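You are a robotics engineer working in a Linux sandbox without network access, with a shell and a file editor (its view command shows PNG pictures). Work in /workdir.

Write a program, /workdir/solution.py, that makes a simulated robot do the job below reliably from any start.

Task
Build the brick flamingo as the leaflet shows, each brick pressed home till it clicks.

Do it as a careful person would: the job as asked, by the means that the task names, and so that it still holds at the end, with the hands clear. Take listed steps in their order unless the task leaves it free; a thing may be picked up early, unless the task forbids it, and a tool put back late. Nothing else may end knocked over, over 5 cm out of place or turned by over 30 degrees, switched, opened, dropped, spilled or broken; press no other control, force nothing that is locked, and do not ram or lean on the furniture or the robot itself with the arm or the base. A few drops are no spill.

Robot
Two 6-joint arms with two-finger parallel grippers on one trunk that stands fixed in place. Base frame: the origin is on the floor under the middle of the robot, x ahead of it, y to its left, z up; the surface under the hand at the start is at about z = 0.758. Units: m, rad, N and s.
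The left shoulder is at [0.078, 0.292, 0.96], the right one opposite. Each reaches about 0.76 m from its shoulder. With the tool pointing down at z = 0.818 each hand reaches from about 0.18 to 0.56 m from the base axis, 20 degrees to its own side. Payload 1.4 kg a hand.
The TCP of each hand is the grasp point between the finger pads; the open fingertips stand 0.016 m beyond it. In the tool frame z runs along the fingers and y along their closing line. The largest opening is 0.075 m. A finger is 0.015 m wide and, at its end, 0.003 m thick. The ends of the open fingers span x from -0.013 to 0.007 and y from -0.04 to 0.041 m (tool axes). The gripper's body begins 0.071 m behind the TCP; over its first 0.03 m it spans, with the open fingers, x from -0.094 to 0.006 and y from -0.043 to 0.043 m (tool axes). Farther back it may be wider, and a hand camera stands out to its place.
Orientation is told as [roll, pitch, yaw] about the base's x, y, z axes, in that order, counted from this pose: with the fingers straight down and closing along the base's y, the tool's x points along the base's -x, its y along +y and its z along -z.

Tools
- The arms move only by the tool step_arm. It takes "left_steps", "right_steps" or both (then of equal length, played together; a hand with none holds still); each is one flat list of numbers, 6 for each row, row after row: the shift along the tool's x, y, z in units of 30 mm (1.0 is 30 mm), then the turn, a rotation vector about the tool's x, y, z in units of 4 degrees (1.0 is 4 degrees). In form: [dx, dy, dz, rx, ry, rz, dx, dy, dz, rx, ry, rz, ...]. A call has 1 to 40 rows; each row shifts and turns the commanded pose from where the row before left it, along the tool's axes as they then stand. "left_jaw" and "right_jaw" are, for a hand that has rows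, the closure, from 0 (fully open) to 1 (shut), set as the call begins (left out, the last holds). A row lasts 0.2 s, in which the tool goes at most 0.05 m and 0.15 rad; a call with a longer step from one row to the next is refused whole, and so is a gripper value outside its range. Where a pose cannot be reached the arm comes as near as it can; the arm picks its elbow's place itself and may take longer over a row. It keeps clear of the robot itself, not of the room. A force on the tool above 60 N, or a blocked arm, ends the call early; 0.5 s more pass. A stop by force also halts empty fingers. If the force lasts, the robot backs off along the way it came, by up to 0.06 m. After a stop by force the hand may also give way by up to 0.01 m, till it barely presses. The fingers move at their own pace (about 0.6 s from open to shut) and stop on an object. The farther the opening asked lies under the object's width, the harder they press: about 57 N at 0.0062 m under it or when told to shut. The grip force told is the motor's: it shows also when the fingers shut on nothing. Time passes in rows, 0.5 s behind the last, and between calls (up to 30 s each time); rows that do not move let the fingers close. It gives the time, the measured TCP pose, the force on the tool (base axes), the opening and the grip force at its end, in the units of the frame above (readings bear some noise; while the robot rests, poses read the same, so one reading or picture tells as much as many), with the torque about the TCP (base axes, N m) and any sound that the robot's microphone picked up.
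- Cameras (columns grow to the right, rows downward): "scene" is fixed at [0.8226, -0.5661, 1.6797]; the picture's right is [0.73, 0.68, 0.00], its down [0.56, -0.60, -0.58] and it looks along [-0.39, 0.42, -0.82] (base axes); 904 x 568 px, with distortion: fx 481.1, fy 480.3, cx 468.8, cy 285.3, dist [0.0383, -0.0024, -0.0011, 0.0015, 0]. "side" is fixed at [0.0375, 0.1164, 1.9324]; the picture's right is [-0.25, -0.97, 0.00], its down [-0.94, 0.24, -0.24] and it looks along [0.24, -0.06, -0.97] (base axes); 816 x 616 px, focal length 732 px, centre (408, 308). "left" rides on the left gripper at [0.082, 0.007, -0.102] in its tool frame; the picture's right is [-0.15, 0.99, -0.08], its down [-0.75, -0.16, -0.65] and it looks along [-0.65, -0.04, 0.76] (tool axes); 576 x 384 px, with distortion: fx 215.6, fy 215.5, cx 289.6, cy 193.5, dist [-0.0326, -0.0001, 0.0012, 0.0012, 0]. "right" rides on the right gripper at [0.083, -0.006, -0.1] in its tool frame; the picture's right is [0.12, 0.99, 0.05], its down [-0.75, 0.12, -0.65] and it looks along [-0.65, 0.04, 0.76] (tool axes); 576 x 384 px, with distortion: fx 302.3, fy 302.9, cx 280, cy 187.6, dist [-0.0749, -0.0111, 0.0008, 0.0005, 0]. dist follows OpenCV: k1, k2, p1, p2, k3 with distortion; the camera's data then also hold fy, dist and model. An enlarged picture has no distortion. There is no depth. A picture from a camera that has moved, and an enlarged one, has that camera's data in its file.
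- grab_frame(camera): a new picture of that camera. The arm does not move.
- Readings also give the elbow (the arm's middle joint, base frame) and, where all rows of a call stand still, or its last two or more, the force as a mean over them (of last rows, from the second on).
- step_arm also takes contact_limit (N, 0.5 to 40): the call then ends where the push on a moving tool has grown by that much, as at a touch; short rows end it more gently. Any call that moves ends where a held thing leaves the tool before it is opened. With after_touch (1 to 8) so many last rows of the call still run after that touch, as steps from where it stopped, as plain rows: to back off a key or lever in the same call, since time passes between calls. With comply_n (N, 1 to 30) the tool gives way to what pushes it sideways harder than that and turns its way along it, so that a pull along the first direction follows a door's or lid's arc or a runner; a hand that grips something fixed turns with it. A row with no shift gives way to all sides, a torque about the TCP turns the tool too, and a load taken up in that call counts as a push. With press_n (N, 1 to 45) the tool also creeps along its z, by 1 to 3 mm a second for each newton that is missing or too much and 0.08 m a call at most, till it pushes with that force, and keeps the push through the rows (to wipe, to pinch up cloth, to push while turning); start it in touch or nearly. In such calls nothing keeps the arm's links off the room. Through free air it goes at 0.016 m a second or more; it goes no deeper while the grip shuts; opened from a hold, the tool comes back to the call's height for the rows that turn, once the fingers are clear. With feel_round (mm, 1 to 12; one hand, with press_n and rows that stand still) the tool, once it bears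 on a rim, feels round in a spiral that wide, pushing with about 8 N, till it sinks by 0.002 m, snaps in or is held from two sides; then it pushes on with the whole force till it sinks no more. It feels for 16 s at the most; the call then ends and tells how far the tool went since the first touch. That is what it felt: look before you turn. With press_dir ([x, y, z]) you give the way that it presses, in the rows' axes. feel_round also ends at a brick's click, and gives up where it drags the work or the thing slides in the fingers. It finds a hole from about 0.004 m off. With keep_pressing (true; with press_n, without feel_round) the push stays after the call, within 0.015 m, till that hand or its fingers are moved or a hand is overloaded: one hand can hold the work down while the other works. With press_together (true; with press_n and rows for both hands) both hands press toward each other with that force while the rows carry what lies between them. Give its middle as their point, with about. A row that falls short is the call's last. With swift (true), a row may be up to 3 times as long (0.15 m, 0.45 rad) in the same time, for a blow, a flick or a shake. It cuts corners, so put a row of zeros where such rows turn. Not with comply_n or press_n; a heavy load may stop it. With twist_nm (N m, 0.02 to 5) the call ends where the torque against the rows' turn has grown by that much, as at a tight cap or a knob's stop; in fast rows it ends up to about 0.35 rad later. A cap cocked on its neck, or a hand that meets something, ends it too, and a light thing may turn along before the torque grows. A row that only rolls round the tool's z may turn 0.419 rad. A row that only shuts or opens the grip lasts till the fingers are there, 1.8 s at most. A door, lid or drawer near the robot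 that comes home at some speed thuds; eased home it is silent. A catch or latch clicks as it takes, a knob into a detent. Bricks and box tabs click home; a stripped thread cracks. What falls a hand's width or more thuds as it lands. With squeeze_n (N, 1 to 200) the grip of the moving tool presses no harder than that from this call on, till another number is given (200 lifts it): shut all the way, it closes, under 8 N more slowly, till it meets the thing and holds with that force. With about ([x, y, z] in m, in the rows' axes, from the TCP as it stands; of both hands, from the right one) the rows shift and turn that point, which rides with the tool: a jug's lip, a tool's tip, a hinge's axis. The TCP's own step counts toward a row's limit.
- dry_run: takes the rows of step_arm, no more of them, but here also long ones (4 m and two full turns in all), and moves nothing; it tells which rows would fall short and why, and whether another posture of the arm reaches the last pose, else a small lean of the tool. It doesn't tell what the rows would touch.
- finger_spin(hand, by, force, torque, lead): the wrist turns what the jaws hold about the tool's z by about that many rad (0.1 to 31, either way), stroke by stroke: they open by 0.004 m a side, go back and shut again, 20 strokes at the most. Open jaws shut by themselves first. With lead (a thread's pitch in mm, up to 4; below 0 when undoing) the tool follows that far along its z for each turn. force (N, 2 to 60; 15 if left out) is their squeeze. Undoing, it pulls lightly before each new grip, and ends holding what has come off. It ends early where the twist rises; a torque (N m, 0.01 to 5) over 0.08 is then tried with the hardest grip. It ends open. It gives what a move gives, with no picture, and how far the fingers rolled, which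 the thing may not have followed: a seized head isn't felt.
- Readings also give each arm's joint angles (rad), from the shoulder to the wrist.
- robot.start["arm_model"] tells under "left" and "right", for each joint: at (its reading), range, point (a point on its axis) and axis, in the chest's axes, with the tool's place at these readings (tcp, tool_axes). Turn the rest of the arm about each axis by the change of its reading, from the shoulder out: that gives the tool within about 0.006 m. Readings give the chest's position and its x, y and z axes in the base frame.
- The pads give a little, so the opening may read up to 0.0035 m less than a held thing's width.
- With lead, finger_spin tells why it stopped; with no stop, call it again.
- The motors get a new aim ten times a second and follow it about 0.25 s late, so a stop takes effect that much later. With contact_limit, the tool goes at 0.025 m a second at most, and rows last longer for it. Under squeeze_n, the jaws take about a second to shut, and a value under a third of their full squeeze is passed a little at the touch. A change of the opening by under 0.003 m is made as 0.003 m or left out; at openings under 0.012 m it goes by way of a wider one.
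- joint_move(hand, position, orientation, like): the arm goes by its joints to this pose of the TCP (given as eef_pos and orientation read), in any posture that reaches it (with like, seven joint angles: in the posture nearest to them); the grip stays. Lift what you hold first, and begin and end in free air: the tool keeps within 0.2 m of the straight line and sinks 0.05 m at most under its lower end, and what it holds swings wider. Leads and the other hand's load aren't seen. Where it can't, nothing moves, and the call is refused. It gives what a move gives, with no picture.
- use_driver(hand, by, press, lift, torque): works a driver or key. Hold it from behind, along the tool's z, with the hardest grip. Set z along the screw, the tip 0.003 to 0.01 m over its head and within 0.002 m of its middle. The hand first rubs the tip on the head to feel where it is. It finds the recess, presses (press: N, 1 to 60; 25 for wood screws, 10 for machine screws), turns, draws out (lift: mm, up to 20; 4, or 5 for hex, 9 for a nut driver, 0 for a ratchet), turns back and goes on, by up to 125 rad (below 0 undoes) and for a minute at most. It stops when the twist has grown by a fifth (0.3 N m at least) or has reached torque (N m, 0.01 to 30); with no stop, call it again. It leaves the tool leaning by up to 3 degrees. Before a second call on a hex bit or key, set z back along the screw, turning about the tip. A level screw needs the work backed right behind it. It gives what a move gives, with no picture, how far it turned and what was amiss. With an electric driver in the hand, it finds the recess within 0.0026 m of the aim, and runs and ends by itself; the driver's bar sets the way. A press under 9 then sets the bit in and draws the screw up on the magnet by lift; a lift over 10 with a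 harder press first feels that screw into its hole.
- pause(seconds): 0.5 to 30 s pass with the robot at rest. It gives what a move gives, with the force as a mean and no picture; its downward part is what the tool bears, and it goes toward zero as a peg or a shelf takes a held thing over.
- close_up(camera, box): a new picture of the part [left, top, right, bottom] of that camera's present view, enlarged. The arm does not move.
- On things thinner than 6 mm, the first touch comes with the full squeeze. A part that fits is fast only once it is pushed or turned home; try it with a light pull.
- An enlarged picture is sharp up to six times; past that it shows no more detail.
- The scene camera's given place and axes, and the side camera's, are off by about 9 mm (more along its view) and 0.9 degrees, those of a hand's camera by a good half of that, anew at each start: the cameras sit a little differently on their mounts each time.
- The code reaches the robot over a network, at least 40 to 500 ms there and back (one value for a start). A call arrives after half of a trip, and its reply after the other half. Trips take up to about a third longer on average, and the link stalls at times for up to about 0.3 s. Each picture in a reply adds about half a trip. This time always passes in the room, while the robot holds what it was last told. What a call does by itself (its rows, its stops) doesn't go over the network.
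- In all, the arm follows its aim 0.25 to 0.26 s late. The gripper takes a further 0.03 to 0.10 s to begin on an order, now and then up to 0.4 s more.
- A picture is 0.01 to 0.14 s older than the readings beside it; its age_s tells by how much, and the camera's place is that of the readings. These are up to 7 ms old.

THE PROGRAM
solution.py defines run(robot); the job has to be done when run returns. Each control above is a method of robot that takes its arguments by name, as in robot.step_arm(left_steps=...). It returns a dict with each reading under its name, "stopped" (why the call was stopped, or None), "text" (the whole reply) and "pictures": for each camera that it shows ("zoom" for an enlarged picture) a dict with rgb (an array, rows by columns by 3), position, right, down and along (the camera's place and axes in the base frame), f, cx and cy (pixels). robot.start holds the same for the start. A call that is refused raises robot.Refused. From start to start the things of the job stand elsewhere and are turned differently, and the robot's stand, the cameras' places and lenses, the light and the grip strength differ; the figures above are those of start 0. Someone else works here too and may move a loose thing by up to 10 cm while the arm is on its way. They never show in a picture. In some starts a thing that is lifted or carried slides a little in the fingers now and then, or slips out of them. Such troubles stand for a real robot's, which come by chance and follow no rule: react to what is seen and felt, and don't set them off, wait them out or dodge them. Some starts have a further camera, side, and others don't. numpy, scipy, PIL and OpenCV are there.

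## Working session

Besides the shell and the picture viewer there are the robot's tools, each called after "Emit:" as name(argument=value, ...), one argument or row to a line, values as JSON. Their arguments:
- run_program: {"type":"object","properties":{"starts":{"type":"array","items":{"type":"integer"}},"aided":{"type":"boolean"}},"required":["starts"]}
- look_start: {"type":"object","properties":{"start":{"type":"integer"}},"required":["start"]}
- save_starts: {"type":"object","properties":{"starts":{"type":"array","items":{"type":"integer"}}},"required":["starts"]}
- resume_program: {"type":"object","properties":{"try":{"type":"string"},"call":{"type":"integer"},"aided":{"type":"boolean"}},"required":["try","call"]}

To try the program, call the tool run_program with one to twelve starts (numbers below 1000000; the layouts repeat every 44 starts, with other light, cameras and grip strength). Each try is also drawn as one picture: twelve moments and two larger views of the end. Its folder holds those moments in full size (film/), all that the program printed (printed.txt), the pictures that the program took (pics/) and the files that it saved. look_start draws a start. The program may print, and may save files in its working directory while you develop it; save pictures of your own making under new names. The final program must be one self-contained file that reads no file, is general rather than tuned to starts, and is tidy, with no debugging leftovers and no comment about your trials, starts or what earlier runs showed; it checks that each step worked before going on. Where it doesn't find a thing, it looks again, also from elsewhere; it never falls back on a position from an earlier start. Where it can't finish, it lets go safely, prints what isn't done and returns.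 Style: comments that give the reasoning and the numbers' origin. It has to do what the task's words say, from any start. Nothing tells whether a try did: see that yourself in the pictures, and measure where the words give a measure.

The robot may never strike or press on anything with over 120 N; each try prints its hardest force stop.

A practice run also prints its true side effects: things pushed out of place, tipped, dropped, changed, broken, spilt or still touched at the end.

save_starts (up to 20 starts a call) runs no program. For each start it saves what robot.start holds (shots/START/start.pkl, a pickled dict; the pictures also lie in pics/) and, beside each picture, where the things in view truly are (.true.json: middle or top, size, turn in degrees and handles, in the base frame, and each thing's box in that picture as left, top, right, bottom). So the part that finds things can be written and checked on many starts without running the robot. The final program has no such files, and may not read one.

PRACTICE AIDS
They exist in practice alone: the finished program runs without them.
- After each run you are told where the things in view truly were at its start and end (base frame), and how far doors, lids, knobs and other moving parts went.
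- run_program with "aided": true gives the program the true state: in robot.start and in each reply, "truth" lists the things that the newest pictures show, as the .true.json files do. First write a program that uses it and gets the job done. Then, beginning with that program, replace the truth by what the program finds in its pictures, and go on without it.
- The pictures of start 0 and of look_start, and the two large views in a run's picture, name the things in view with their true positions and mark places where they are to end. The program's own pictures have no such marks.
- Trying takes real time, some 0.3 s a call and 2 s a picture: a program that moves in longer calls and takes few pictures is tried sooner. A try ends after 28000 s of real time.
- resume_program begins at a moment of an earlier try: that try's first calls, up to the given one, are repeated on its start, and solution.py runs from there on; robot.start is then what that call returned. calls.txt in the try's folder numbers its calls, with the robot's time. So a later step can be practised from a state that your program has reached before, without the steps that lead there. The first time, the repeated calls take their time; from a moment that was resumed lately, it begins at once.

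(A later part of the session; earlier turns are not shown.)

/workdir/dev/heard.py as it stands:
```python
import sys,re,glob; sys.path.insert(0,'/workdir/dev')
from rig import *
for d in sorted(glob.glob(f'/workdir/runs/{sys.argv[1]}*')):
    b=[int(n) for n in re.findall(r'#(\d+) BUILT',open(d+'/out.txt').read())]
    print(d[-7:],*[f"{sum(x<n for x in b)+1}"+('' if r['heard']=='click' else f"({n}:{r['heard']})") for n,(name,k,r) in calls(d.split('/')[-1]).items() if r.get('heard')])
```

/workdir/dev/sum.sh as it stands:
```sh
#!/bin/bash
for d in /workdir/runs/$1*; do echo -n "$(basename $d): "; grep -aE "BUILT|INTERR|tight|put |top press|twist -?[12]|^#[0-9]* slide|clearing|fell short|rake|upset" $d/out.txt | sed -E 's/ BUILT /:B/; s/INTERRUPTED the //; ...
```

Emit:
run_program(
  starts=[184,185,186,187,188,189,190,191,192,193,194,195],
)

```text
start 184: the program ran to its end; ended at 1449 s after 743 calls; force stops 0; side effects: none; picture: runs/045_start184/film.png
truly, at the start (base frame, m): light blue base plate middle [0.542, 0.07, 0.759], turned -80.0 degrees; light green two-by-two building plate middle [0.454, -0.213, 0.764], turned 22.0 degrees; orange round brick middle [0.531, 0.572, 0.766], turned -59.0 degrees; orange round brick middle [0.334, 0.415, 0.766], turned -37.0 degrees; orange round brick middle [0.371, -0.233, 0.766], turned 160.0 degrees; orange round brick middle [0.409, -0.319, 0.771], turned 106.0 degrees; pink two-by-six brick middle [0.581, 0.404, 0.771], turned 93.0 degrees; pink two-by-four brick middle [0.643, -0.437, 0.766], turned -28.0 degrees; white two-by-two sloped brick middle [0.485, 0.206, 0.766], turned 144.0 degrees; pink round brick middle [0.371, 0.548, 0.766], turned 96.0 degrees; red two-by-two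 sloped brick middle [0.39, 0.007, 0.766], turned -117.0 degrees; pink round brick middle [0.369, -0.092, 0.766], turned 14.0 degrees; pink two-by-three brick middle [0.459, -0.138, 0.771], turned 165.0 degrees; white one-by-two brick middle [0.544, 0.207, 0.766], turned 22.0 degrees; black two-by-two sloped brick middle [0.399, 0.136, 0.766], turned 41.0 degrees; pink two-by-two building plate middle [0.489, 0.407, 0.764], turned 5.0 degrees
truly, at the end (base frame, m): light blue base plate middle [0.469, 0.077, 0.759], turned -79.0 degrees; light green two-by-two building plate middle [0.512, 0.021, 0.766], turned 11.0 degrees; orange round brick middle [0.463, 0.109, 0.791], turned 101.0 degrees; orange round brick middle [0.463, 0.109, 0.772], turned 11.0 degrees; orange round brick middle [0.472, 0.062, 0.772], turned -169.0 degrees; orange round brick middle [0.472, 0.062, 0.791], turned -79.0 degrees; pink two-by-six brick middle [0.469, 0.077, 0.811], turned 101.0 degrees; pink two-by-four brick middle [0.466, 0.093, 0.83], turned -79.0 degrees; white two-by-two sloped brick middle [0.475, 0.046, 0.83], turned -79.0 degrees; pink round brick middle [0.463, 0.109, 0.868], turned 101.0 degrees; red two-by-two sloped brick middle [0.469, 0.078, 0.849], turned -79.0 degrees; pink round brick middle [0.463, 0.109, 0.849], turned -169.0 degrees; pink two-by-three brick middle [0.462, 0.117, 0.888], turned -79.0 degrees; white one-by-two brick middle [0.465, 0.101, 0.907], turned 11.0 degrees; black two-by-two sloped brick middle [0.46, 0.124, 0.907], turned 101.0 degrees; pink two-by-two building plate middle [0.464, 0.109, 0.92], turned 11.0 degrees

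start 185: the program ran to its end; ended at 1087 s after 643 calls; force stops 0; side effects: none; picture: runs/045_start185/film.png
truly, at the start (base frame, m): light blue base plate middle [0.412, 0.054, 0.767], turned -94.0 degrees; light green two-by-two building plate middle [0.375, 0.296, 0.772], turned 152.0 degrees; orange round brick middle [0.329, 0.317, 0.778], turned -146.0 degrees; orange round brick middle [0.238, 0.269, 0.773], turned 120.0 degrees; orange round brick middle [0.281, -0.427, 0.773], turned 144.0 degrees; orange round brick middle [0.481, -0.064, 0.773], turned -72.0 degrees; pink two-by-six brick middle [0.451, 0.268, 0.778], turned 105.0 degrees; pink two-by-four brick middle [0.462, -0.315, 0.778], turned 180.0 degrees; white two-by-two sloped brick middle [0.532, 0.345, 0.773], turned -149.0 degrees; pink round brick middle [0.242, 0.472, 0.773], turned -93.0 degrees; red two-by-two sloped brick middle [0.386, -0.235, 0.778], turned -90.0 degrees; pink round brick middle [0.463, -0.138, 0.778], turned 24.0 degrees; pink two-by-three brick middle [0.32, -0.062, 0.773], turned -2.0 degrees; white one-by-two brick middle [0.357, 0.227, 0.778], turned 79.0 degrees; black two-by-two sloped brick middle [0.259, 0.083, 0.773], turned 175.0 degrees; pink two-by-two building plate middle [0.262, -0.007, 0.767], turned 39.0 degrees
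truly, at the end (base frame, m): light blue base plate middle [0.413, 0.053, 0.767], turned -93.0 degrees; light green two-by-two building plate middle [0.442, -0.013, 0.774], turned -3.0 degrees; orange round brick middle [0.413, 0.037, 0.799], turned -93.0 degrees; orange round brick middle [0.415, 0.085, 0.78], turned -3.0 degrees; orange round brick middle [0.415, 0.085, 0.799], turned -3.0 degrees; orange round brick middle [0.413, 0.037, 0.78], turned -4.0 degrees; pink two-by-six brick middle [0.414, 0.053, 0.818], turned -93.0 degrees; pink two-by-four brick middle [0.415, 0.069, 0.837], turned -93.0 degrees; white two-by-two sloped brick middle [0.412, 0.021, 0.838], turned -94.0 degrees; pink round brick middle [0.416, 0.085, 0.876], turned 176.0 degrees; red two-by-two sloped brick middle [0.414, 0.053, 0.857], turned -93.0 degrees; pink round brick middle [0.416, 0.085, 0.857], turned 86.0 degrees; pink two-by-three brick middle [0.416, 0.093, 0.895], turned 86.0 degrees; white one-by-two brick middle [0.416, 0.077, 0.914], turned -4.0 degrees; black two-by-two sloped brick middle [0.417, 0.1, 0.914], turned 86.0 degrees; pink two-by-two building plate middle [0.416, 0.084, 0.927], turned 86.0 degrees

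start 186: the program ran to its end; ended at 1342 s after 801 calls; force stops 0; side effects: none; picture: runs/045_start186/film.png
truly, at the start (base frame, m): light blue base plate middle [0.409, 0.158, 0.77], turned -65.0 degrees; light green two-by-two building plate middle [0.383, -0.164, 0.775], turned -164.0 degrees; orange round brick middle [0.459, 0.403, 0.781], turned 110.0 degrees; orange round brick middle [0.275, 0.237, 0.776], turned 165.0 degrees; orange round brick middle [0.45, 0.031, 0.776], turned -18.0 degrees; orange round brick middle [0.292, 0.174, 0.776], turned 150.0 degrees; pink two-by-six brick middle [0.196, 0.45, 0.776], turned -93.0 degrees; pink two-by-four brick middle [0.415, -0.339, 0.776], turned -16.0 degrees; white two-by-two sloped brick middle [0.42, 0.338, 0.781], turned -172.0 degrees; pink round brick middle [0.303, 0.589, 0.776], turned -168.0 degrees; red two-by-two sloped brick middle [0.54, 0.04, 0.776], turned 16.0 degrees; pink round brick middle [0.278, -0.026, 0.776], turned -68.0 degrees; pink two-by-three brick middle [0.335, -0.258, 0.776], turned -110.0 degrees; white one-by-two brick middle [0.38, 0.02, 0.776], turned -130.0 degrees; black two-by-two sloped brick middle [0.505, 0.152, 0.776], turned -67.0 degrees; pink two-by-two building plate middle [0.386, 0.415, 0.775], turned 10.0 degrees
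truly, at the end (base frame, m): light blue base plate middle [0.41, 0.164, 0.77], turned -65.0 degrees; light green two-by-two building plate middle [0.467, 0.12, 0.776], turned -155.0 degrees; orange round brick middle [0.397, 0.193, 0.802], turned -65.0 degrees; orange round brick middle [0.417, 0.15, 0.802], turned 115.0 degrees; orange round brick middle [0.397, 0.193, 0.783], turned 25.0 degrees; orange round brick middle [0.417, 0.15, 0.783], turned 115.0 degrees; pink two-by-six brick middle [0.41, 0.164, 0.821], turned 115.0 degrees; pink two-by-four brick middle [0.404, 0.179, 0.84], turned 115.0 degrees; white two-by-two sloped brick middle [0.424, 0.135, 0.84], turned -65.0 degrees; pink round brick middle [0.397, 0.193, 0.879], turned 25.0 degrees; red two-by-two sloped brick middle [0.41, 0.164, 0.86], turned -65.0 degrees; pink round brick middle [0.397, 0.193, 0.86], turned -155.0 degrees; pink two-by-three brick middle [0.393, 0.2, 0.898], turned -65.0 degrees; white one-by-two brick middle [0.4, 0.186, 0.917], turned -155.0 degrees; black two-by-two sloped brick middle [0.39, 0.207, 0.917], turned 115.0 degrees; pink two-by-two building plate middle [0.397, 0.193, 0.93], turned 26.0 degrees

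start 187: the program ran to its end; ended at 1608 s after 789 calls; force stops 0; side effects: none; picture: runs/045_start187/film.png
truly, at the start (base frame, m): light blue base plate middle [0.422, 0.031, 0.768], turned -104.0 degrees; light green two-by-two building plate middle [0.485, 0.271, 0.773], turned -110.0 degrees; orange round brick middle [0.469, 0.209, 0.779], turned 24.0 degrees; orange round brick middle [0.419, 0.329, 0.779], turned 116.0 degrees; orange round brick middle [0.444, -0.55, 0.774], turned -170.0 degrees; orange round brick middle [0.323, -0.021, 0.774], turned -179.0 degrees; pink two-by-six brick middle [0.307, 0.19, 0.774], turned 68.0 degrees; pink two-by-four brick middle [0.539, -0.322, 0.774], turned 72.0 degrees; white two-by-two sloped brick middle [0.299, -0.33, 0.779], turned -1.0 degrees; pink round brick middle [0.488, 0.133, 0.774], turned 46.0 degrees; red two-by-two sloped brick middle [0.578, 0.358, 0.779], turned 18.0 degrees; pink round brick middle [0.36, -0.101, 0.774], turned -86.0 degrees; pink two-by-three brick middle [0.372, -0.332, 0.779], turned 68.0 degrees; white one-by-two brick middle [0.346, 0.324, 0.774], turned 167.0 degrees; black two-by-two sloped brick middle [0.313, 0.074, 0.774], turned -19.0 degrees; pink two-by-two building plate middle [0.248, -0.326, 0.768], turned 104.0 degrees
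truly, at the end (base frame, m): light blue base plate middle [0.424, 0.038, 0.768], turned -102.0 degrees; light green two-by-two building plate middle [0.405, 0.107, 0.774], turned 168.0 degrees; orange round brick middle [0.417, 0.007, 0.78], turned -12.0 degrees; orange round brick middle [0.427, 0.054, 0.8], turned 78.0 degrees; orange round brick middle [0.417, 0.007, 0.8], turned 168.0 degrees; orange round brick middle [0.427, 0.054, 0.78], turned -12.0 degrees; pink two-by-six brick middle [0.424, 0.038, 0.819], turned -102.0 degrees; pink two-by-four brick middle [0.421, 0.022, 0.838], turned 78.0 degrees; white two-by-two sloped brick middle [0.43, 0.069, 0.838], turned 78.0 degrees; pink round brick middle [0.417, 0.007, 0.857], turned 168.0 degrees; red two-by-two sloped brick middle [0.424, 0.038, 0.857], turned 78.0 degrees; pink round brick middle [0.417, 0.006, 0.876], turned -102.0 degrees; pink two-by-three brick middle [0.416, -0.001, 0.896], turned 78.0 degrees; white one-by-two brick middle [0.419, 0.014, 0.915], turned 168.0 degrees; black two-by-two sloped brick middle [0.414, -0.009, 0.915], turned -102.0 degrees; pink two-by-two building plate middle [0.417, 0.006, 0.928], turned 168.0 degrees

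start 188: the program ran to its end; ended at 1375 s after 815 calls; force stops 0; side effects: none; picture: runs/045_start188/film.png
truly, at the start (base frame, m): light blue base plate middle [0.461, 0.015, 0.759], turned -82.0 degrees; light green two-by-two building plate middle [0.449, 0.311, 0.764], turned -141.0 degrees; orange round brick middle [0.391, 0.317, 0.77], turned -44.0 degrees; orange round brick middle [0.309, 0.118, 0.765], turned 63.0 degrees; orange round brick middle [0.506, -0.282, 0.77], turned -99.0 degrees; orange round brick middle [0.356, -0.318, 0.765], turned 49.0 degrees; pink two-by-six brick middle [0.433, 0.494, 0.765], turned -178.0 degrees; pink two-by-four brick middle [0.452, -0.21, 0.77], turned 22.0 degrees; white two-by-two sloped brick middle [0.369, 0.126, 0.765], turned 159.0 degrees; pink round brick middle [0.505, 0.307, 0.77], turned 175.0 degrees; red two-by-two sloped brick middle [0.484, -0.421, 0.765], turned -74.0 degrees; pink round brick middle [0.545, -0.161, 0.77], turned -35.0 degrees; pink two-by-three brick middle [0.575, -0.071, 0.765], turned 116.0 degrees; white one-by-two brick middle [0.533, 0.16, 0.765], turned -1.0 degrees; black two-by-two sloped brick middle [0.255, 0.37, 0.765], turned -154.0 degrees; pink two-by-two building plate middle [0.36, -0.023, 0.759], turned 90.0 degrees
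truly, at the end (base frame, m): light blue base plate middle [0.444, 0.055, 0.759], turned -93.0 degrees; light green two-by-two building plate middle [0.472, -0.011, 0.766], turned 177.0 degrees; orange round brick middle [0.445, 0.087, 0.772], turned 87.0 degrees; orange round brick middle [0.443, 0.039, 0.772], turned 87.0 degrees; orange round brick middle [0.443, 0.039, 0.791], turned -3.0 degrees; orange round brick middle [0.445, 0.087, 0.791], turned -3.0 degrees; pink two-by-six brick middle [0.443, 0.055, 0.81], turned 87.0 degrees; pink two-by-four brick middle [0.444, 0.071, 0.829], turned 87.0 degrees; white two-by-two sloped brick middle [0.442, 0.023, 0.83], turned -93.0 degrees; pink round brick middle [0.445, 0.087, 0.849], turned 177.0 degrees; red two-by-two sloped brick middle [0.443, 0.055, 0.849], turned -93.0 degrees; pink round brick middle [0.445, 0.087, 0.868], turned -3.0 degrees; pink two-by-three brick middle [0.445, 0.095, 0.887], turned -93.0 degrees; white one-by-two brick middle [0.444, 0.079, 0.906], turned -3.0 degrees; black two-by-two sloped brick middle [0.446, 0.103, 0.906], turned 87.0 degrees; pink two-by-two building plate middle [0.445, 0.087, 0.919], turned -93.0 degrees

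start 189: the program ran to its end; ended at 1458 s after 833 calls; force stops 0; side effects: none; picture: runs/045_start189/film.png
truly, at the start (base frame, m): light blue base plate middle [0.364, 0.142, 0.768], turned -91.0 degrees; light green two-by-two building plate middle [0.305, 0.362, 0.773], turned -2.0 degrees; orange round brick middle [0.239, 0.16, 0.774], turned -18.0 degrees; orange round brick middle [0.176, 0.558, 0.774], turned -121.0 degrees; orange round brick middle [0.507, -0.045, 0.779], turned 5.0 degrees; orange round brick middle [0.372, -0.385, 0.774], turned -177.0 degrees; pink two-by-six brick middle [0.462, 0.504, 0.776], turned -93.0 degrees; pink two-by-four brick middle [0.456, 0.024, 0.774], turned -118.0 degrees; white two-by-two sloped brick middle [0.249, 0.057, 0.774], turned 156.0 degrees; pink round brick middle [0.268, 0.246, 0.782], turned 152.0 degrees; red two-by-two sloped brick middle [0.277, -0.019, 0.774], turned -130.0 degrees; pink round brick middle [0.44, -0.232, 0.779], turned -128.0 degrees; pink two-by-three brick middle [0.573, -0.37, 0.774], turned 129.0 degrees; white one-by-two brick middle [0.181, 0.264, 0.774], turned 125.0 degrees; black two-by-two sloped brick middle [0.467, 0.161, 0.774], turned -174.0 degrees; pink two-by-two building plate middle [0.378, 0.013, 0.768], turned 32.0 degrees
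truly, at the end (base frame, m): light blue base plate middle [0.353, 0.142, 0.768], turned -92.0 degrees; light green two-by-two building plate middle [0.383, 0.077, 0.774], turned -92.0 degrees; orange round brick middle [0.353, 0.126, 0.781], turned 88.0 degrees; orange round brick middle [0.353, 0.126, 0.8], turned 88.0 degrees; orange round brick middle [0.354, 0.174, 0.781], turned 88.0 degrees; orange round brick middle [0.354, 0.174, 0.8], turned 88.0 degrees; pink two-by-six brick middle [0.353, 0.142, 0.819], turned 88.0 degrees; pink two-by-four brick middle [0.354, 0.158, 0.838], turned 88.0 degrees; white two-by-two sloped brick middle [0.352, 0.11, 0.838], turned -92.0 degrees; pink round brick middle [0.354, 0.174, 0.857], turned -92.0 degrees; red two-by-two sloped brick middle [0.353, 0.142, 0.858], turned -92.0 degrees; pink round brick middle [0.354, 0.174, 0.877], turned -2.0 degrees; pink two-by-three brick middle [0.355, 0.183, 0.896], turned 88.0 degrees; white one-by-two brick middle [0.354, 0.167, 0.915], turned -2.0 degrees; black two-by-two sloped brick middle [0.355, 0.191, 0.915], turned 88.0 degrees; pink two-by-two building plate middle [0.354, 0.175, 0.928], turned -92.0 degrees

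start 190: the program ran to its end; ended at 1436 s after 742 calls; force stops 0; side effects: none; picture: runs/045_start190/film.png
truly, at the start (base frame, m): light blue base plate middle [0.393, 0.085, 0.756], turned -96.0 degrees; light green two-by-two building plate middle [0.368, 0.397, 0.761], turned -83.0 degrees; orange round brick middle [0.243, 0.204, 0.762], turned -164.0 degrees; orange round brick middle [0.382, 0.331, 0.767], turned -145.0 degrees; orange round brick middle [0.453, -0.295, 0.77], turned 42.0 degrees; orange round brick middle [0.459, -0.013, 0.762], turned -20.0 degrees; pink two-by-six brick middle [0.46, 0.39, 0.767], turned -94.0 degrees; pink two-by-four brick middle [0.551, -0.149, 0.762], turned -87.0 degrees; white two-by-two sloped brick middle [0.308, 0.544, 0.762], turned 32.0 degrees; pink round brick middle [0.407, 0.221, 0.762], turned -91.0 degrees; red two-by-two sloped brick middle [0.295, -0.012, 0.762], turned -152.0 degrees; pink round brick middle [0.264, 0.082, 0.762], turned 116.0 degrees; pink two-by-three brick middle [0.317, -0.348, 0.762], turned -106.0 degrees; white one-by-two brick middle [0.202, 0.409, 0.762], turned 36.0 degrees; black two-by-two sloped brick middle [0.53, 0.477, 0.762], turned -34.0 degrees; pink two-by-two building plate middle [0.338, -0.126, 0.761], turned 112.0 degrees
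truly, at the end (base frame, m): light blue base plate middle [0.4, 0.084, 0.756], turned -97.0 degrees; light green two-by-two building plate middle [0.424, 0.017, 0.762], turned 83.0 degrees; orange round brick middle [0.398, 0.069, 0.768], turned 173.0 degrees; orange round brick middle [0.403, 0.116, 0.768], turned 173.0 degrees; orange round brick middle [0.404, 0.116, 0.788], turned -97.0 degrees; orange round brick middle [0.398, 0.069, 0.788], turned -7.0 degrees; pink two-by-six brick middle [0.4, 0.084, 0.807], turned 83.0 degrees; pink two-by-four brick middle [0.402, 0.1, 0.826], turned -97.0 degrees; white two-by-two sloped brick middle [0.396, 0.053, 0.826], turned -97.0 degrees; pink round brick middle [0.404, 0.116, 0.864], turned 173.0 degrees; red two-by-two sloped brick middle [0.4, 0.084, 0.845], turned -97.0 degrees; pink round brick middle [0.404, 0.116, 0.845], turned 83.0 degrees; pink two-by-three brick middle [0.405, 0.124, 0.884], turned 83.0 degrees; white one-by-two brick middle [0.403, 0.108, 0.903], turned 173.0 degrees; black two-by-two sloped brick middle [0.406, 0.132, 0.903], turned 83.0 degrees; pink two-by-two building plate middle [0.404, 0.116, 0.916], turned -7.0 degrees

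start 191: the program ran to its end; ended at 1599 s after 813 calls; force stops 0; side effects: none; picture: runs/045_start191/film.png
truly, at the start (base frame, m): light blue base plate middle [0.501, -0.11, 0.769], turned -100.0 degrees; light green two-by-two building plate middle [0.535, 0.18, 0.774], turned -172.0 degrees; orange round brick middle [0.38, 0.207, 0.776], turned 60.0 degrees; orange round brick middle [0.391, -0.137, 0.776], turned -123.0 degrees; orange round brick middle [0.329, -0.201, 0.776], turned -21.0 degrees; orange round brick middle [0.517, -0.513, 0.781], turned 155.0 degrees; pink two-by-six brick middle [0.601, 0.214, 0.781], turned -32.0 degrees; pink two-by-four brick middle [0.515, -0.369, 0.781], turned 36.0 degrees; white two-by-two sloped brick middle [0.423, 0.0, 0.776], turned 103.0 degrees; pink round brick middle [0.358, -0.025, 0.776], turned 16.0 degrees; red two-by-two sloped brick middle [0.294, -0.442, 0.776], turned -36.0 degrees; pink round brick middle [0.609, -0.561, 0.781], turned 84.0 degrees; pink two-by-three brick middle [0.472, -0.255, 0.776], turned -141.0 degrees; white one-by-two brick middle [0.365, 0.052, 0.776], turned -96.0 degrees; black two-by-two sloped brick middle [0.476, 0.229, 0.781], turned -149.0 degrees; pink two-by-two building plate middle [0.292, -0.379, 0.769], turned 175.0 degrees
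truly, at the end (base frame, m): light blue base plate middle [0.503, -0.119, 0.769], turned -100.0 degrees; light green two-by-two building plate middle [0.482, -0.051, 0.776], turned 170.0 degrees; orange round brick middle [0.497, -0.151, 0.801], turned 170.0 degrees; orange round brick middle [0.505, -0.103, 0.782], turned -100.0 degrees; orange round brick middle [0.497, -0.151, 0.782], turned 80.0 degrees; orange round brick middle [0.505, -0.103, 0.801], turned 170.0 degrees; pink two-by-six brick middle [0.503, -0.119, 0.821], turned -100.0 degrees; pink two-by-four brick middle [0.5, -0.135, 0.84], turned 80.0 degrees; white two-by-two sloped brick middle [0.508, -0.088, 0.84], turned 80.0 degrees; pink round brick middle [0.497, -0.151, 0.859], turned -10.0 degrees; red two-by-two sloped brick middle [0.503, -0.119, 0.859], turned 80.0 degrees; pink round brick middle [0.497, -0.151, 0.878], turned 170.0 degrees; pink two-by-three brick middle [0.496, -0.159, 0.898], turned -100.0 degrees; white one-by-two brick middle [0.498, -0.143, 0.917], turned 170.0 degrees; black two-by-two sloped brick middle [0.494, -0.166, 0.917], turned -100.0 degrees; pink two-by-two building plate middle [0.497, -0.151, 0.93], turned 80.0 degrees

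start 192: the program ran to its end; ended at 1678 s after 830 calls; force stops 0; side effects: none; picture: runs/045_start192/film.png
truly, at the start (base frame, m): light blue base plate middle [0.567, 0.057, 0.763], turned -96.0 degrees; light green two-by-two building plate middle [0.411, -0.285, 0.768], turned 77.0 degrees; orange round brick middle [0.664, 0.48, 0.77], turned -147.0 degrees; orange round brick middle [0.484, 0.33, 0.775], turned -65.0 degrees; orange round brick middle [0.427, -0.033, 0.77], turned 161.0 degrees; orange round brick middle [0.412, 0.077, 0.77], turned 125.0 degrees; pink two-by-six brick middle [0.52, 0.395, 0.775], turned 22.0 degrees; pink two-by-four brick middle [0.614, -0.101, 0.77], turned 156.0 degrees; white two-by-two sloped brick middle [0.422, 0.148, 0.77], turned 18.0 degrees; pink round brick middle [0.483, 0.22, 0.775], turned 22.0 degrees; red two-by-two sloped brick middle [0.656, -0.297, 0.77], turned -113.0 degrees; pink round brick middle [0.367, -0.039, 0.77], turned 95.0 degrees; pink two-by-three brick middle [0.449, -0.162, 0.775], turned 176.0 degrees; white one-by-two brick middle [0.534, 0.218, 0.775], turned -18.0 degrees; black two-by-two sloped brick middle [0.407, 0.248, 0.77], turned -117.0 degrees; pink two-by-two building plate middle [0.548, 0.304, 0.768], turned -56.0 degrees
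truly, at the end (base frame, m): light blue base plate middle [0.478, 0.107, 0.763], turned -96.0 degrees; light green two-by-two building plate middle [0.503, 0.04, 0.77], turned 84.0 degrees; orange round brick middle [0.482, 0.139, 0.795], turned -96.0 degrees; orange round brick middle [0.477, 0.091, 0.795], turned 84.0 degrees; orange round brick middle [0.482, 0.139, 0.776], turned 174.0 degrees; orange round brick middle [0.477, 0.091, 0.776], turned 84.0 degrees; pink two-by-six brick middle [0.479, 0.107, 0.814], turned -96.0 degrees; pink two-by-four brick middle [0.48, 0.123, 0.834], turned 84.0 degrees; white two-by-two sloped brick middle [0.475, 0.075, 0.834], turned -96.0 degrees; pink round brick middle [0.482, 0.139, 0.853], turned 174.0 degrees; red two-by-two sloped brick middle [0.479, 0.107, 0.853], turned -96.0 degrees; pink round brick middle [0.482, 0.139, 0.872], turned 174.0 degrees; pink two-by-three brick middle [0.483, 0.147, 0.891], turned 84.0 degrees; white one-by-two brick middle [0.482, 0.131, 0.91], turned -7.0 degrees; black two-by-two sloped brick middle [0.484, 0.155, 0.91], turned 84.0 degrees; pink two-by-two building plate middle [0.483, 0.139, 0.923], turned -97.0 degrees

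start 193: the program ran to its end; ended at 967 s after 628 calls; force stops 0; side effects: none; picture: runs/045_start193/film.png
truly, at the start (base frame, m): light blue base plate middle [0.385, 0.043, 0.775], turned -63.0 degrees; light green two-by-two building plate middle [0.336, 0.287, 0.78], turned -105.0 degrees; orange round brick middle [0.188, 0.321, 0.781], turned 97.0 degrees; orange round brick middle [0.237, 0.173, 0.781], turned 2.0 degrees; orange round brick middle [0.296, -0.023, 0.781], turned 152.0 degrees; orange round brick middle [0.331, -0.117, 0.781], turned 76.0 degrees; pink two-by-six brick middle [0.581, 0.437, 0.781], turned -94.0 degrees; pink two-by-four brick middle [0.547, -0.065, 0.781], turned -14.0 degrees; white two-by-two sloped brick middle [0.271, 0.069, 0.781], turned 127.0 degrees; pink round brick middle [0.276, 0.52, 0.781], turned -178.0 degrees; red two-by-two sloped brick middle [0.459, -0.105, 0.781], turned 14.0 degrees; pink round brick middle [0.368, -0.399, 0.781], turned 100.0 degrees; pink two-by-three brick middle [0.524, 0.046, 0.781], turned 118.0 degrees; white one-by-two brick middle [0.343, 0.541, 0.781], turned 96.0 degrees; black two-by-two sloped brick middle [0.329, 0.22, 0.786], turned -123.0 degrees; pink two-by-two building plate middle [0.614, -0.43, 0.775], turned -107.0 degrees
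truly, at the end (base frame, m): light blue base plate middle [0.393, 0.046, 0.775], turned -63.0 degrees; light green two-by-two building plate middle [0.451, 0.004, 0.781], turned -63.0 degrees; orange round brick middle [0.379, 0.074, 0.807], turned -63.0 degrees; orange round brick middle [0.401, 0.032, 0.807], turned 27.0 degrees; orange round brick middle [0.401, 0.031, 0.788], turned 27.0 degrees; orange round brick middle [0.379, 0.074, 0.788], turned -63.0 degrees; pink two-by-six brick middle [0.394, 0.046, 0.826], turned -63.0 degrees; pink two-by-four brick middle [0.386, 0.06, 0.845], turned 117.0 degrees; white two-by-two sloped brick middle [0.408, 0.017, 0.845], turned -63.0 degrees; pink round brick middle [0.379, 0.074, 0.884], turned 27.0 degrees; red two-by-two sloped brick middle [0.394, 0.046, 0.865], turned -63.0 degrees; pink round brick middle [0.379, 0.074, 0.864], turned 27.0 degrees; pink two-by-three brick middle [0.376, 0.082, 0.903], turned 117.0 degrees; white one-by-two brick middle [0.383, 0.067, 0.922], turned 27.0 degrees; black two-by-two sloped brick middle [0.372, 0.089, 0.922], turned 117.0 degrees; pink two-by-two building plate middle [0.38, 0.075, 0.935], turned -62.0 degrees

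start 194: the program ran to its end; ended at 1823 s after 876 calls; force stops 0; side effects: none; picture: runs/045_start194/film.png
truly, at the start (base frame, m): light blue base plate middle [0.512, 0.015, 0.763], turned -81.0 degrees; light green two-by-two building plate middle [0.433, 0.295, 0.768], turned -179.0 degrees; orange round brick middle [0.524, 0.162, 0.769], turned -148.0 degrees; orange round brick middle [0.383, 0.014, 0.769], turned 86.0 degrees; orange round brick middle [0.396, -0.053, 0.769], turned -17.0 degrees; orange round brick middle [0.646, -0.275, 0.774], turned 128.0 degrees; pink two-by-six brick middle [0.404, 0.374, 0.774], turned 35.0 degrees; pink two-by-four brick middle [0.478, -0.493, 0.769], turned -97.0 degrees; white two-by-two sloped brick middle [0.592, 0.411, 0.769], turned -50.0 degrees; pink round brick middle [0.295, 0.255, 0.769], turned -113.0 degrees; red two-by-two sloped brick middle [0.631, -0.042, 0.769], turned -146.0 degrees; pink round brick middle [0.591, -0.309, 0.774], turned -47.0 degrees; pink two-by-three brick middle [0.417, -0.299, 0.769], turned 146.0 degrees; white one-by-two brick middle [0.439, 0.135, 0.769], turned 31.0 degrees; black two-by-two sloped brick middle [0.353, 0.475, 0.769], turned 86.0 degrees; pink two-by-two building plate middle [0.401, -0.129, 0.763], turned 116.0 degrees
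truly, at the end (base frame, m): light blue base plate middle [0.462, 0.063, 0.763], turned -80.0 degrees; light green two-by-two building plate middle [0.504, 0.005, 0.769], turned -170.0 degrees; orange round brick middle [0.456, 0.094, 0.776], turned -170.0 degrees; orange round brick middle [0.465, 0.047, 0.775], turned -80.0 degrees; orange round brick middle [0.465, 0.047, 0.795], turned -170.0 degrees; orange round brick middle [0.456, 0.094, 0.795], turned 100.0 degrees; pink two-by-six brick middle [0.462, 0.063, 0.814], turned -80.0 degrees; pink two-by-four brick middle [0.459, 0.079, 0.833], turned 100.0 degrees; white two-by-two sloped brick middle [0.467, 0.031, 0.833], turned -80.0 degrees; pink round brick middle [0.456, 0.094, 0.852], turned 100.0 degrees; red two-by-two sloped brick middle [0.462, 0.063, 0.852], turned -80.0 degrees; pink round brick middle [0.456, 0.094, 0.872], turned 10.0 degrees; pink two-by-three brick middle [0.454, 0.102, 0.891], turned -80.0 degrees; white one-by-two brick middle [0.457, 0.086, 0.91], turned 10.0 degrees; black two-by-two sloped brick middle [0.453, 0.11, 0.91], turned 100.0 degrees; pink two-by-two building plate middle [0.455, 0.094, 0.923], turned -170.0 degrees

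start 195: the program ran to its end; ended at 1283 s after 777 calls; force stops 0; side effects: none; picture: runs/045_start195/film.png
truly, at the start (base frame, m): light blue base plate middle [0.394, 0.082, 0.76], turned -82.0 degrees; light green two-by-two building plate middle [0.423, 0.359, 0.765], turned -151.0 degrees; orange round brick middle [0.284, 0.233, 0.767], turned 47.0 degrees; orange round brick middle [0.281, 0.435, 0.767], turned 14.0 degrees; orange round brick middle [0.329, -0.17, 0.772], turned 29.0 degrees; orange round brick middle [0.524, 0.152, 0.767], turned -145.0 degrees; pink two-by-six brick middle [0.436, 0.42, 0.772], turned 25.0 degrees; pink two-by-four brick middle [0.417, -0.309, 0.772], turned -173.0 degrees; white two-by-two sloped brick middle [0.296, 0.161, 0.767], turned 129.0 degrees; pink round brick middle [0.461, 0.535, 0.767], turned 160.0 degrees; red two-by-two sloped brick middle [0.245, -0.057, 0.767], turned 180.0 degrees; pink round brick middle [0.48, -0.072, 0.767], turned -107.0 degrees; pink two-by-three brick middle [0.299, -0.32, 0.772], turned -161.0 degrees; white one-by-two brick middle [0.496, 0.291, 0.772], turned 25.0 degrees; black two-by-two sloped brick middle [0.7, 0.321, 0.767], turned -176.0 degrees; pink two-by-two building plate middle [0.359, -0.077, 0.76], turned 68.0 degrees
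truly, at the end (base frame, m): light blue base plate middle [0.388, 0.077, 0.76], turned -82.0 degrees; light green two-by-two building plate middle [0.429, 0.018, 0.767], turned -172.0 degrees; orange round brick middle [0.384, 0.109, 0.773], turned 98.0 degrees; orange round brick middle [0.384, 0.109, 0.792], turned -82.0 degrees; orange round brick middle [0.39, 0.061, 0.792], turned 8.0 degrees; orange round brick middle [0.39, 0.061, 0.773], turned -172.0 degrees; pink two-by-six brick middle [0.388, 0.077, 0.811], turned -82.0 degrees; pink two-by-four brick middle [0.386, 0.093, 0.831], turned -82.0 degrees; white two-by-two sloped brick middle [0.392, 0.046, 0.831], turned -82.0 degrees; pink round brick middle [0.384, 0.109, 0.869], turned 98.0 degrees; red two-by-two sloped brick middle [0.388, 0.077, 0.85], turned -82.0 degrees; pink round brick middle [0.384, 0.109, 0.85], turned 98.0 degrees; pink two-by-three brick middle [0.383, 0.117, 0.888], turned 98.0 degrees; white one-by-two brick middle [0.385, 0.101, 0.907], turned 8.0 degrees; black two-by-two sloped brick middle [0.382, 0.125, 0.907], turned 98.0 degrees; pink two-by-two building plate middle [0.384, 0.109, 0.92], turned 98.0 degrees
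```

```bash
cd /workdir; cat runs/045*/printed.txt; dev/sum.sh 045; python3 dev/heard.py 045
```

```text
045_start184: 118 clearing|130 put|137 slide|184:B1|213:B2|243:B3|274:B4|305:B5|305 twist 14|307 pink 2x6 brick lies otherwise than was thought|309 twist 15|318 put|358:B6|368 put|408:B7|422 put|433 pink 2x4 brick lies otherwise than was thought|437 pink 2x4 brick lies otherwise than was thought|492:B8|504 put|541:B9|573:B10|603:B11|616 put|651:B12|683:B13|712:B14|741:B15
045_start185: 148:B1|187:B2|217:B3|249:B4|253 orange round brick is no longer there|287:B5|319:B6|329 put|365:B7|399:B8|427:B9|460:B10|497:B11|526:B12|583:B13|613:B14|641:B15
045_start186: 133 green 2x2 plate lies otherwise than was thought|148 put|196:B1|227:B2|260:B3|293:B4|295 orange round brick lies otherwise than was thought|325:B5|355:B6|364 put|424:B7|435 put|490:B8|518:B9|549:B10|576:B11|580 pink 2x3 brick lies otherwise than was thought|593 put|631:B12|635 white 1x2 brick is not between the fingers|639 white 1x2 brick is no longer there|692:B13|703 put|743:B14|799:B15
045_start187: 173    top press 26 1|175:B1|203:B2|234:B3|265:B4|299:B5|303 pink 2x6 brick lies otherwise than was thought|341:B6|383:B7|395 put|467:B8|502:B9|513 put|546:B10|578:B11|666:B12|697:B13|711 put|748:B14|750 pink 2x2 plate lies otherwise than was thought|787:B15
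045_start188: 107 slide|155:B1|185:B2|220:B3|250:B4|262 put|310:B5|340:B6|351 put|391:B7|402 put|452:B8|481:B9|493 put|528:B10|542 put|592:B11|596 pink 2x3 brick lies otherwise than was thought|612 put|621 pink 2x3 brick lies otherwise than was thought|641 model has moved|680:B12|682 white 1x2 brick lies otherwise than was thought|715:B13|725 put|770:B14|813:B15
045_start189: 133 clearing|142 put|194:B1|224:B2|255:B3|281:B4|313:B5|359:B6|388:B7|417:B8|445:B9|476:B10|490 put|571:B11|585 put|625:B12|625 twist 28|634 put|695:B13|730:B14|805:B15|813    top press 26 0|820    top press 26 1|825    top press 26 0|830    top press 26 0
045_start190: 160:B1|172 put|212:B2|241:B3|272:B4|318:B5|350:B6|380:B7|392 put|403 pink 2x4 brick lies otherwise than was thought|435:B8|466:B9|508:B10|545:B11|579:B12|590 put|647:B13|677:B14|706:B15|714    top press 26 0|721    top press 26 0|730    top press 26 0|739    top press 26 0
045_start191: 155:B1|192:B2|221:B3|252:B4|256 orange round brick lies otherwise than was thought|268 put|310:B5|324 put|361:B6|399:B7|432:B8|463:B9|496:B10|525:B11|582:B12|594 put|613 put|691:B13|705 put|740:B14|775:B15|786    top press 26 0|795    top press 26 0|803    top press 26 0|810    top press 26 0
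045_start192: 102 slide|144:B1|174:B2|200:B3|233:B4|235 orange round brick lies otherwise than was thought|249 put|293:B5|326:B6|392:B7|405 put|444:B8|476:B9|476 twist 15|490 put|529:B10|566:B11|579 put|621:B12|621 slide|716:B13|728 put|766:B14|799:B15|808    top press 26 0|817    top press 26 0|822    top press 26 0|823    tight path 36|827    top press 26 0
045_start193: 156:B1|185:B2|213:B3|241:B4|270:B5|301:B6|349:B7|351 pink 2x4 brick lies otherwise than was thought|381:B8|414:B9|416 red slope lies otherwise than was thought|449:B10|460 put|496:B11|524:B12|553:B13|598:B14|626:B15
045_start194: 107 clearing|118 put|125 slide|164:B1|199:B2|233:B3|245 put|281:B4|319:B5|354:B6|358 white slope is not between the fingers|372 put|422:B7|436 put|484:B8|515:B9|528 put|573:B10|587 put|628:B11|640 put|682:B12|741:B13|750 put|795:B14|839:B15|847    top press 26 0|858    top press 26 0|867    top press 26 0|873    top press 26 0
045_start195: 164:B1|196:B2|224:B3|257:B4|285:B5|320:B6|375:B7|415:B8|448:B9|459 put|502:B10|528:B11|541 put|577:B12|608:B13|608 rake left black slope|623 twist 15|623    tight path 40.1|635 put|654 put|673 put|713:B14|744:B15|752    top press 26 0|761    top press 26 0|769    top press 26 0|774    top press 26 0
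tart184 1 2 3 4 5 6 7 8 9 10 11 12 13 14 15
tart185 1 2 3 4 5 6 7 8 9 10 11 12 13 14 15
tart186 1 2 3 4 5 6 7 8 9 10 11 12 13 14 15
tart187 1 2 3 4 5 6 7 8 9 10 11 12 13 14 15
tart188 1 2 3 4 5 6 7 8 9 10 11 12 13 14 15
tart189 1 2 3 4 4(279:pop) 5 6 6 7 8 9 9(443:pop, pop) 10 11 12 13 14 15 15(800:click, click) 16
tart190 1 2 3 4 5 6 7 8 9 10 11 12(573:click, pop, click, pop, click, pop) 13 13 14 15
tart191 1 2 3 4 5 6 7 8 9 10 11 12 13(591:pop) 13 13 14 15
tart192 1 2 3 4 5 6 7(386:click, pop) 7 8 9 10(522:click, pop) 10(523:click, pop, click, pop, click, pop) 10 11 12 13 14 15
tart193 1 2 3 4 5 6 7 8 9 10 11 12 13 14 15
tart194 1 2 3 4 5 6 7 8 9 10 11 12 13 14 14(793:pop) 15 15(832:pop, click) 15
tart195 1 2(190:click, pop) 2 3 4 5 6 7 8 9 10 11 12 13 14 15
```

```bash
cd /workdir; cat dev/build.py; cat dev/lint.py; cat dev/use.sh; wc -l src/*
```

```text
"""src/*.py -> solution.py (or the given file), without the lines marked DEV"""
import glob,re,sys
out=open('/workdir/src/header.txt').read()
for f in sorted(glob.glob('/workdir/src/[a-z]_*.py')):
    lines=[l for l in open(f).read().split('\n') if not l.rstrip().endswith('# DEV') and not re.match(r'from [a-z]_\w+ import \*',l)]
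    out+='\n'.join(lines).strip('\n')+'\n\n\n'
out=out.rstrip('\n')+'\n'
open(sys.argv[1] if len(sys.argv)>1 else '/workdir/solution.py','w').write(out)
print(len(out.split('\n')),'lines; longest',max(map(len,out.split('\n'))))
"""undefined and unused names in the built file"""
import sys,symtable,builtins,re,ast
src=open(sys.argv[1]).read(); top=symtable.symtable(src,'s','exec')
G={}; exec(src,G); defined=set(G)
def walk(t):
    for s in t.get_symbols():
        if t.get_name()!='top' and s.is_global() and s.is_referenced() and s.get_name() not in defined and not hasattr(builtins,s.get_name()): print('undefined',s.get_name(),'in',t.get_name())
    for c in t.get_children(): walk(c)
walk(top)
T=ast.parse(src); loads={n.attr for n in ast.walk(T) if isinstance(n,ast.Attribute) and isinstance(n.ctx,ast.Load)}|{n.id for n in ast.walk(T) if isinstance(n,ast.Name) and isinstance(n.ctx,ast.Load)}
stores={n.attr for n in ast.walk(T) if isinstance(n,ast.Attribute) and isinstance(n.ctx,ast.Store)}|{n.name for n in ast.walk(T) if isinstance(n,(ast.FunctionDef,ast.ClassDef))}|defined
print('unused',sorted(x for x in stores-loads if not x.startswith('_')))
for f in ast.walk(T):
    if isinstance(f,ast.FunctionDef):
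        L={n.id for n in ast.walk(f) if isinstance(n,ast.Name) and isinstance(n.ctx,ast.Load)}
        U=({n.id for n in ast.walk(f) if isinstance(n,ast.Name) and isinstance(n.ctx,ast.Store)}|{a.arg for a in f.args.args})-L-{'_','self'}
        if U: print('unused in',f.name,U)
#!/bin/bash
# use.sh            -> solution.py runs the dev program from the start
# use.sh RUN CALL   -> solution.py resumes from the state kept at that call
cd /workdir
if [ -z "$1" ]; then B="    M.run(robot)"; else B="    robot.n=$2; devtools.restore('$1',$2,M.Builder).build()"; fi
cat > solution.py <<X
import os; os.environ['OMP_NUM_THREADS']=os.environ['OPENBLAS_NUM_THREADS']='1'
import sys; sys.path.insert(0,'/workdir/dev')
from rig import Log
import devtools, cv2, $(ls src/[a-z]_*.py | tail -1 | xargs basename | sed s/.py//) as M
cv2.setNumThreads(1)
def run(robot):
    robot=devtools.S.robot=Log(robot)
$B
X
      0 src/__pycache__
    186 src/a_geom.py
    223 src/b_shapes.py
    201 src/c_fit.py
    226 src/d_find.py
    261 src/e_arm.py
     40 src/f_calib.py
    204 src/g_bench.py
    411 src/h_plan.py
     21 src/header.txt
    235 src/i_look.py
    187 src/j_join.py
    464 src/k_build.py
   2659 totalwc: src/__pycache__: Is a directory
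```

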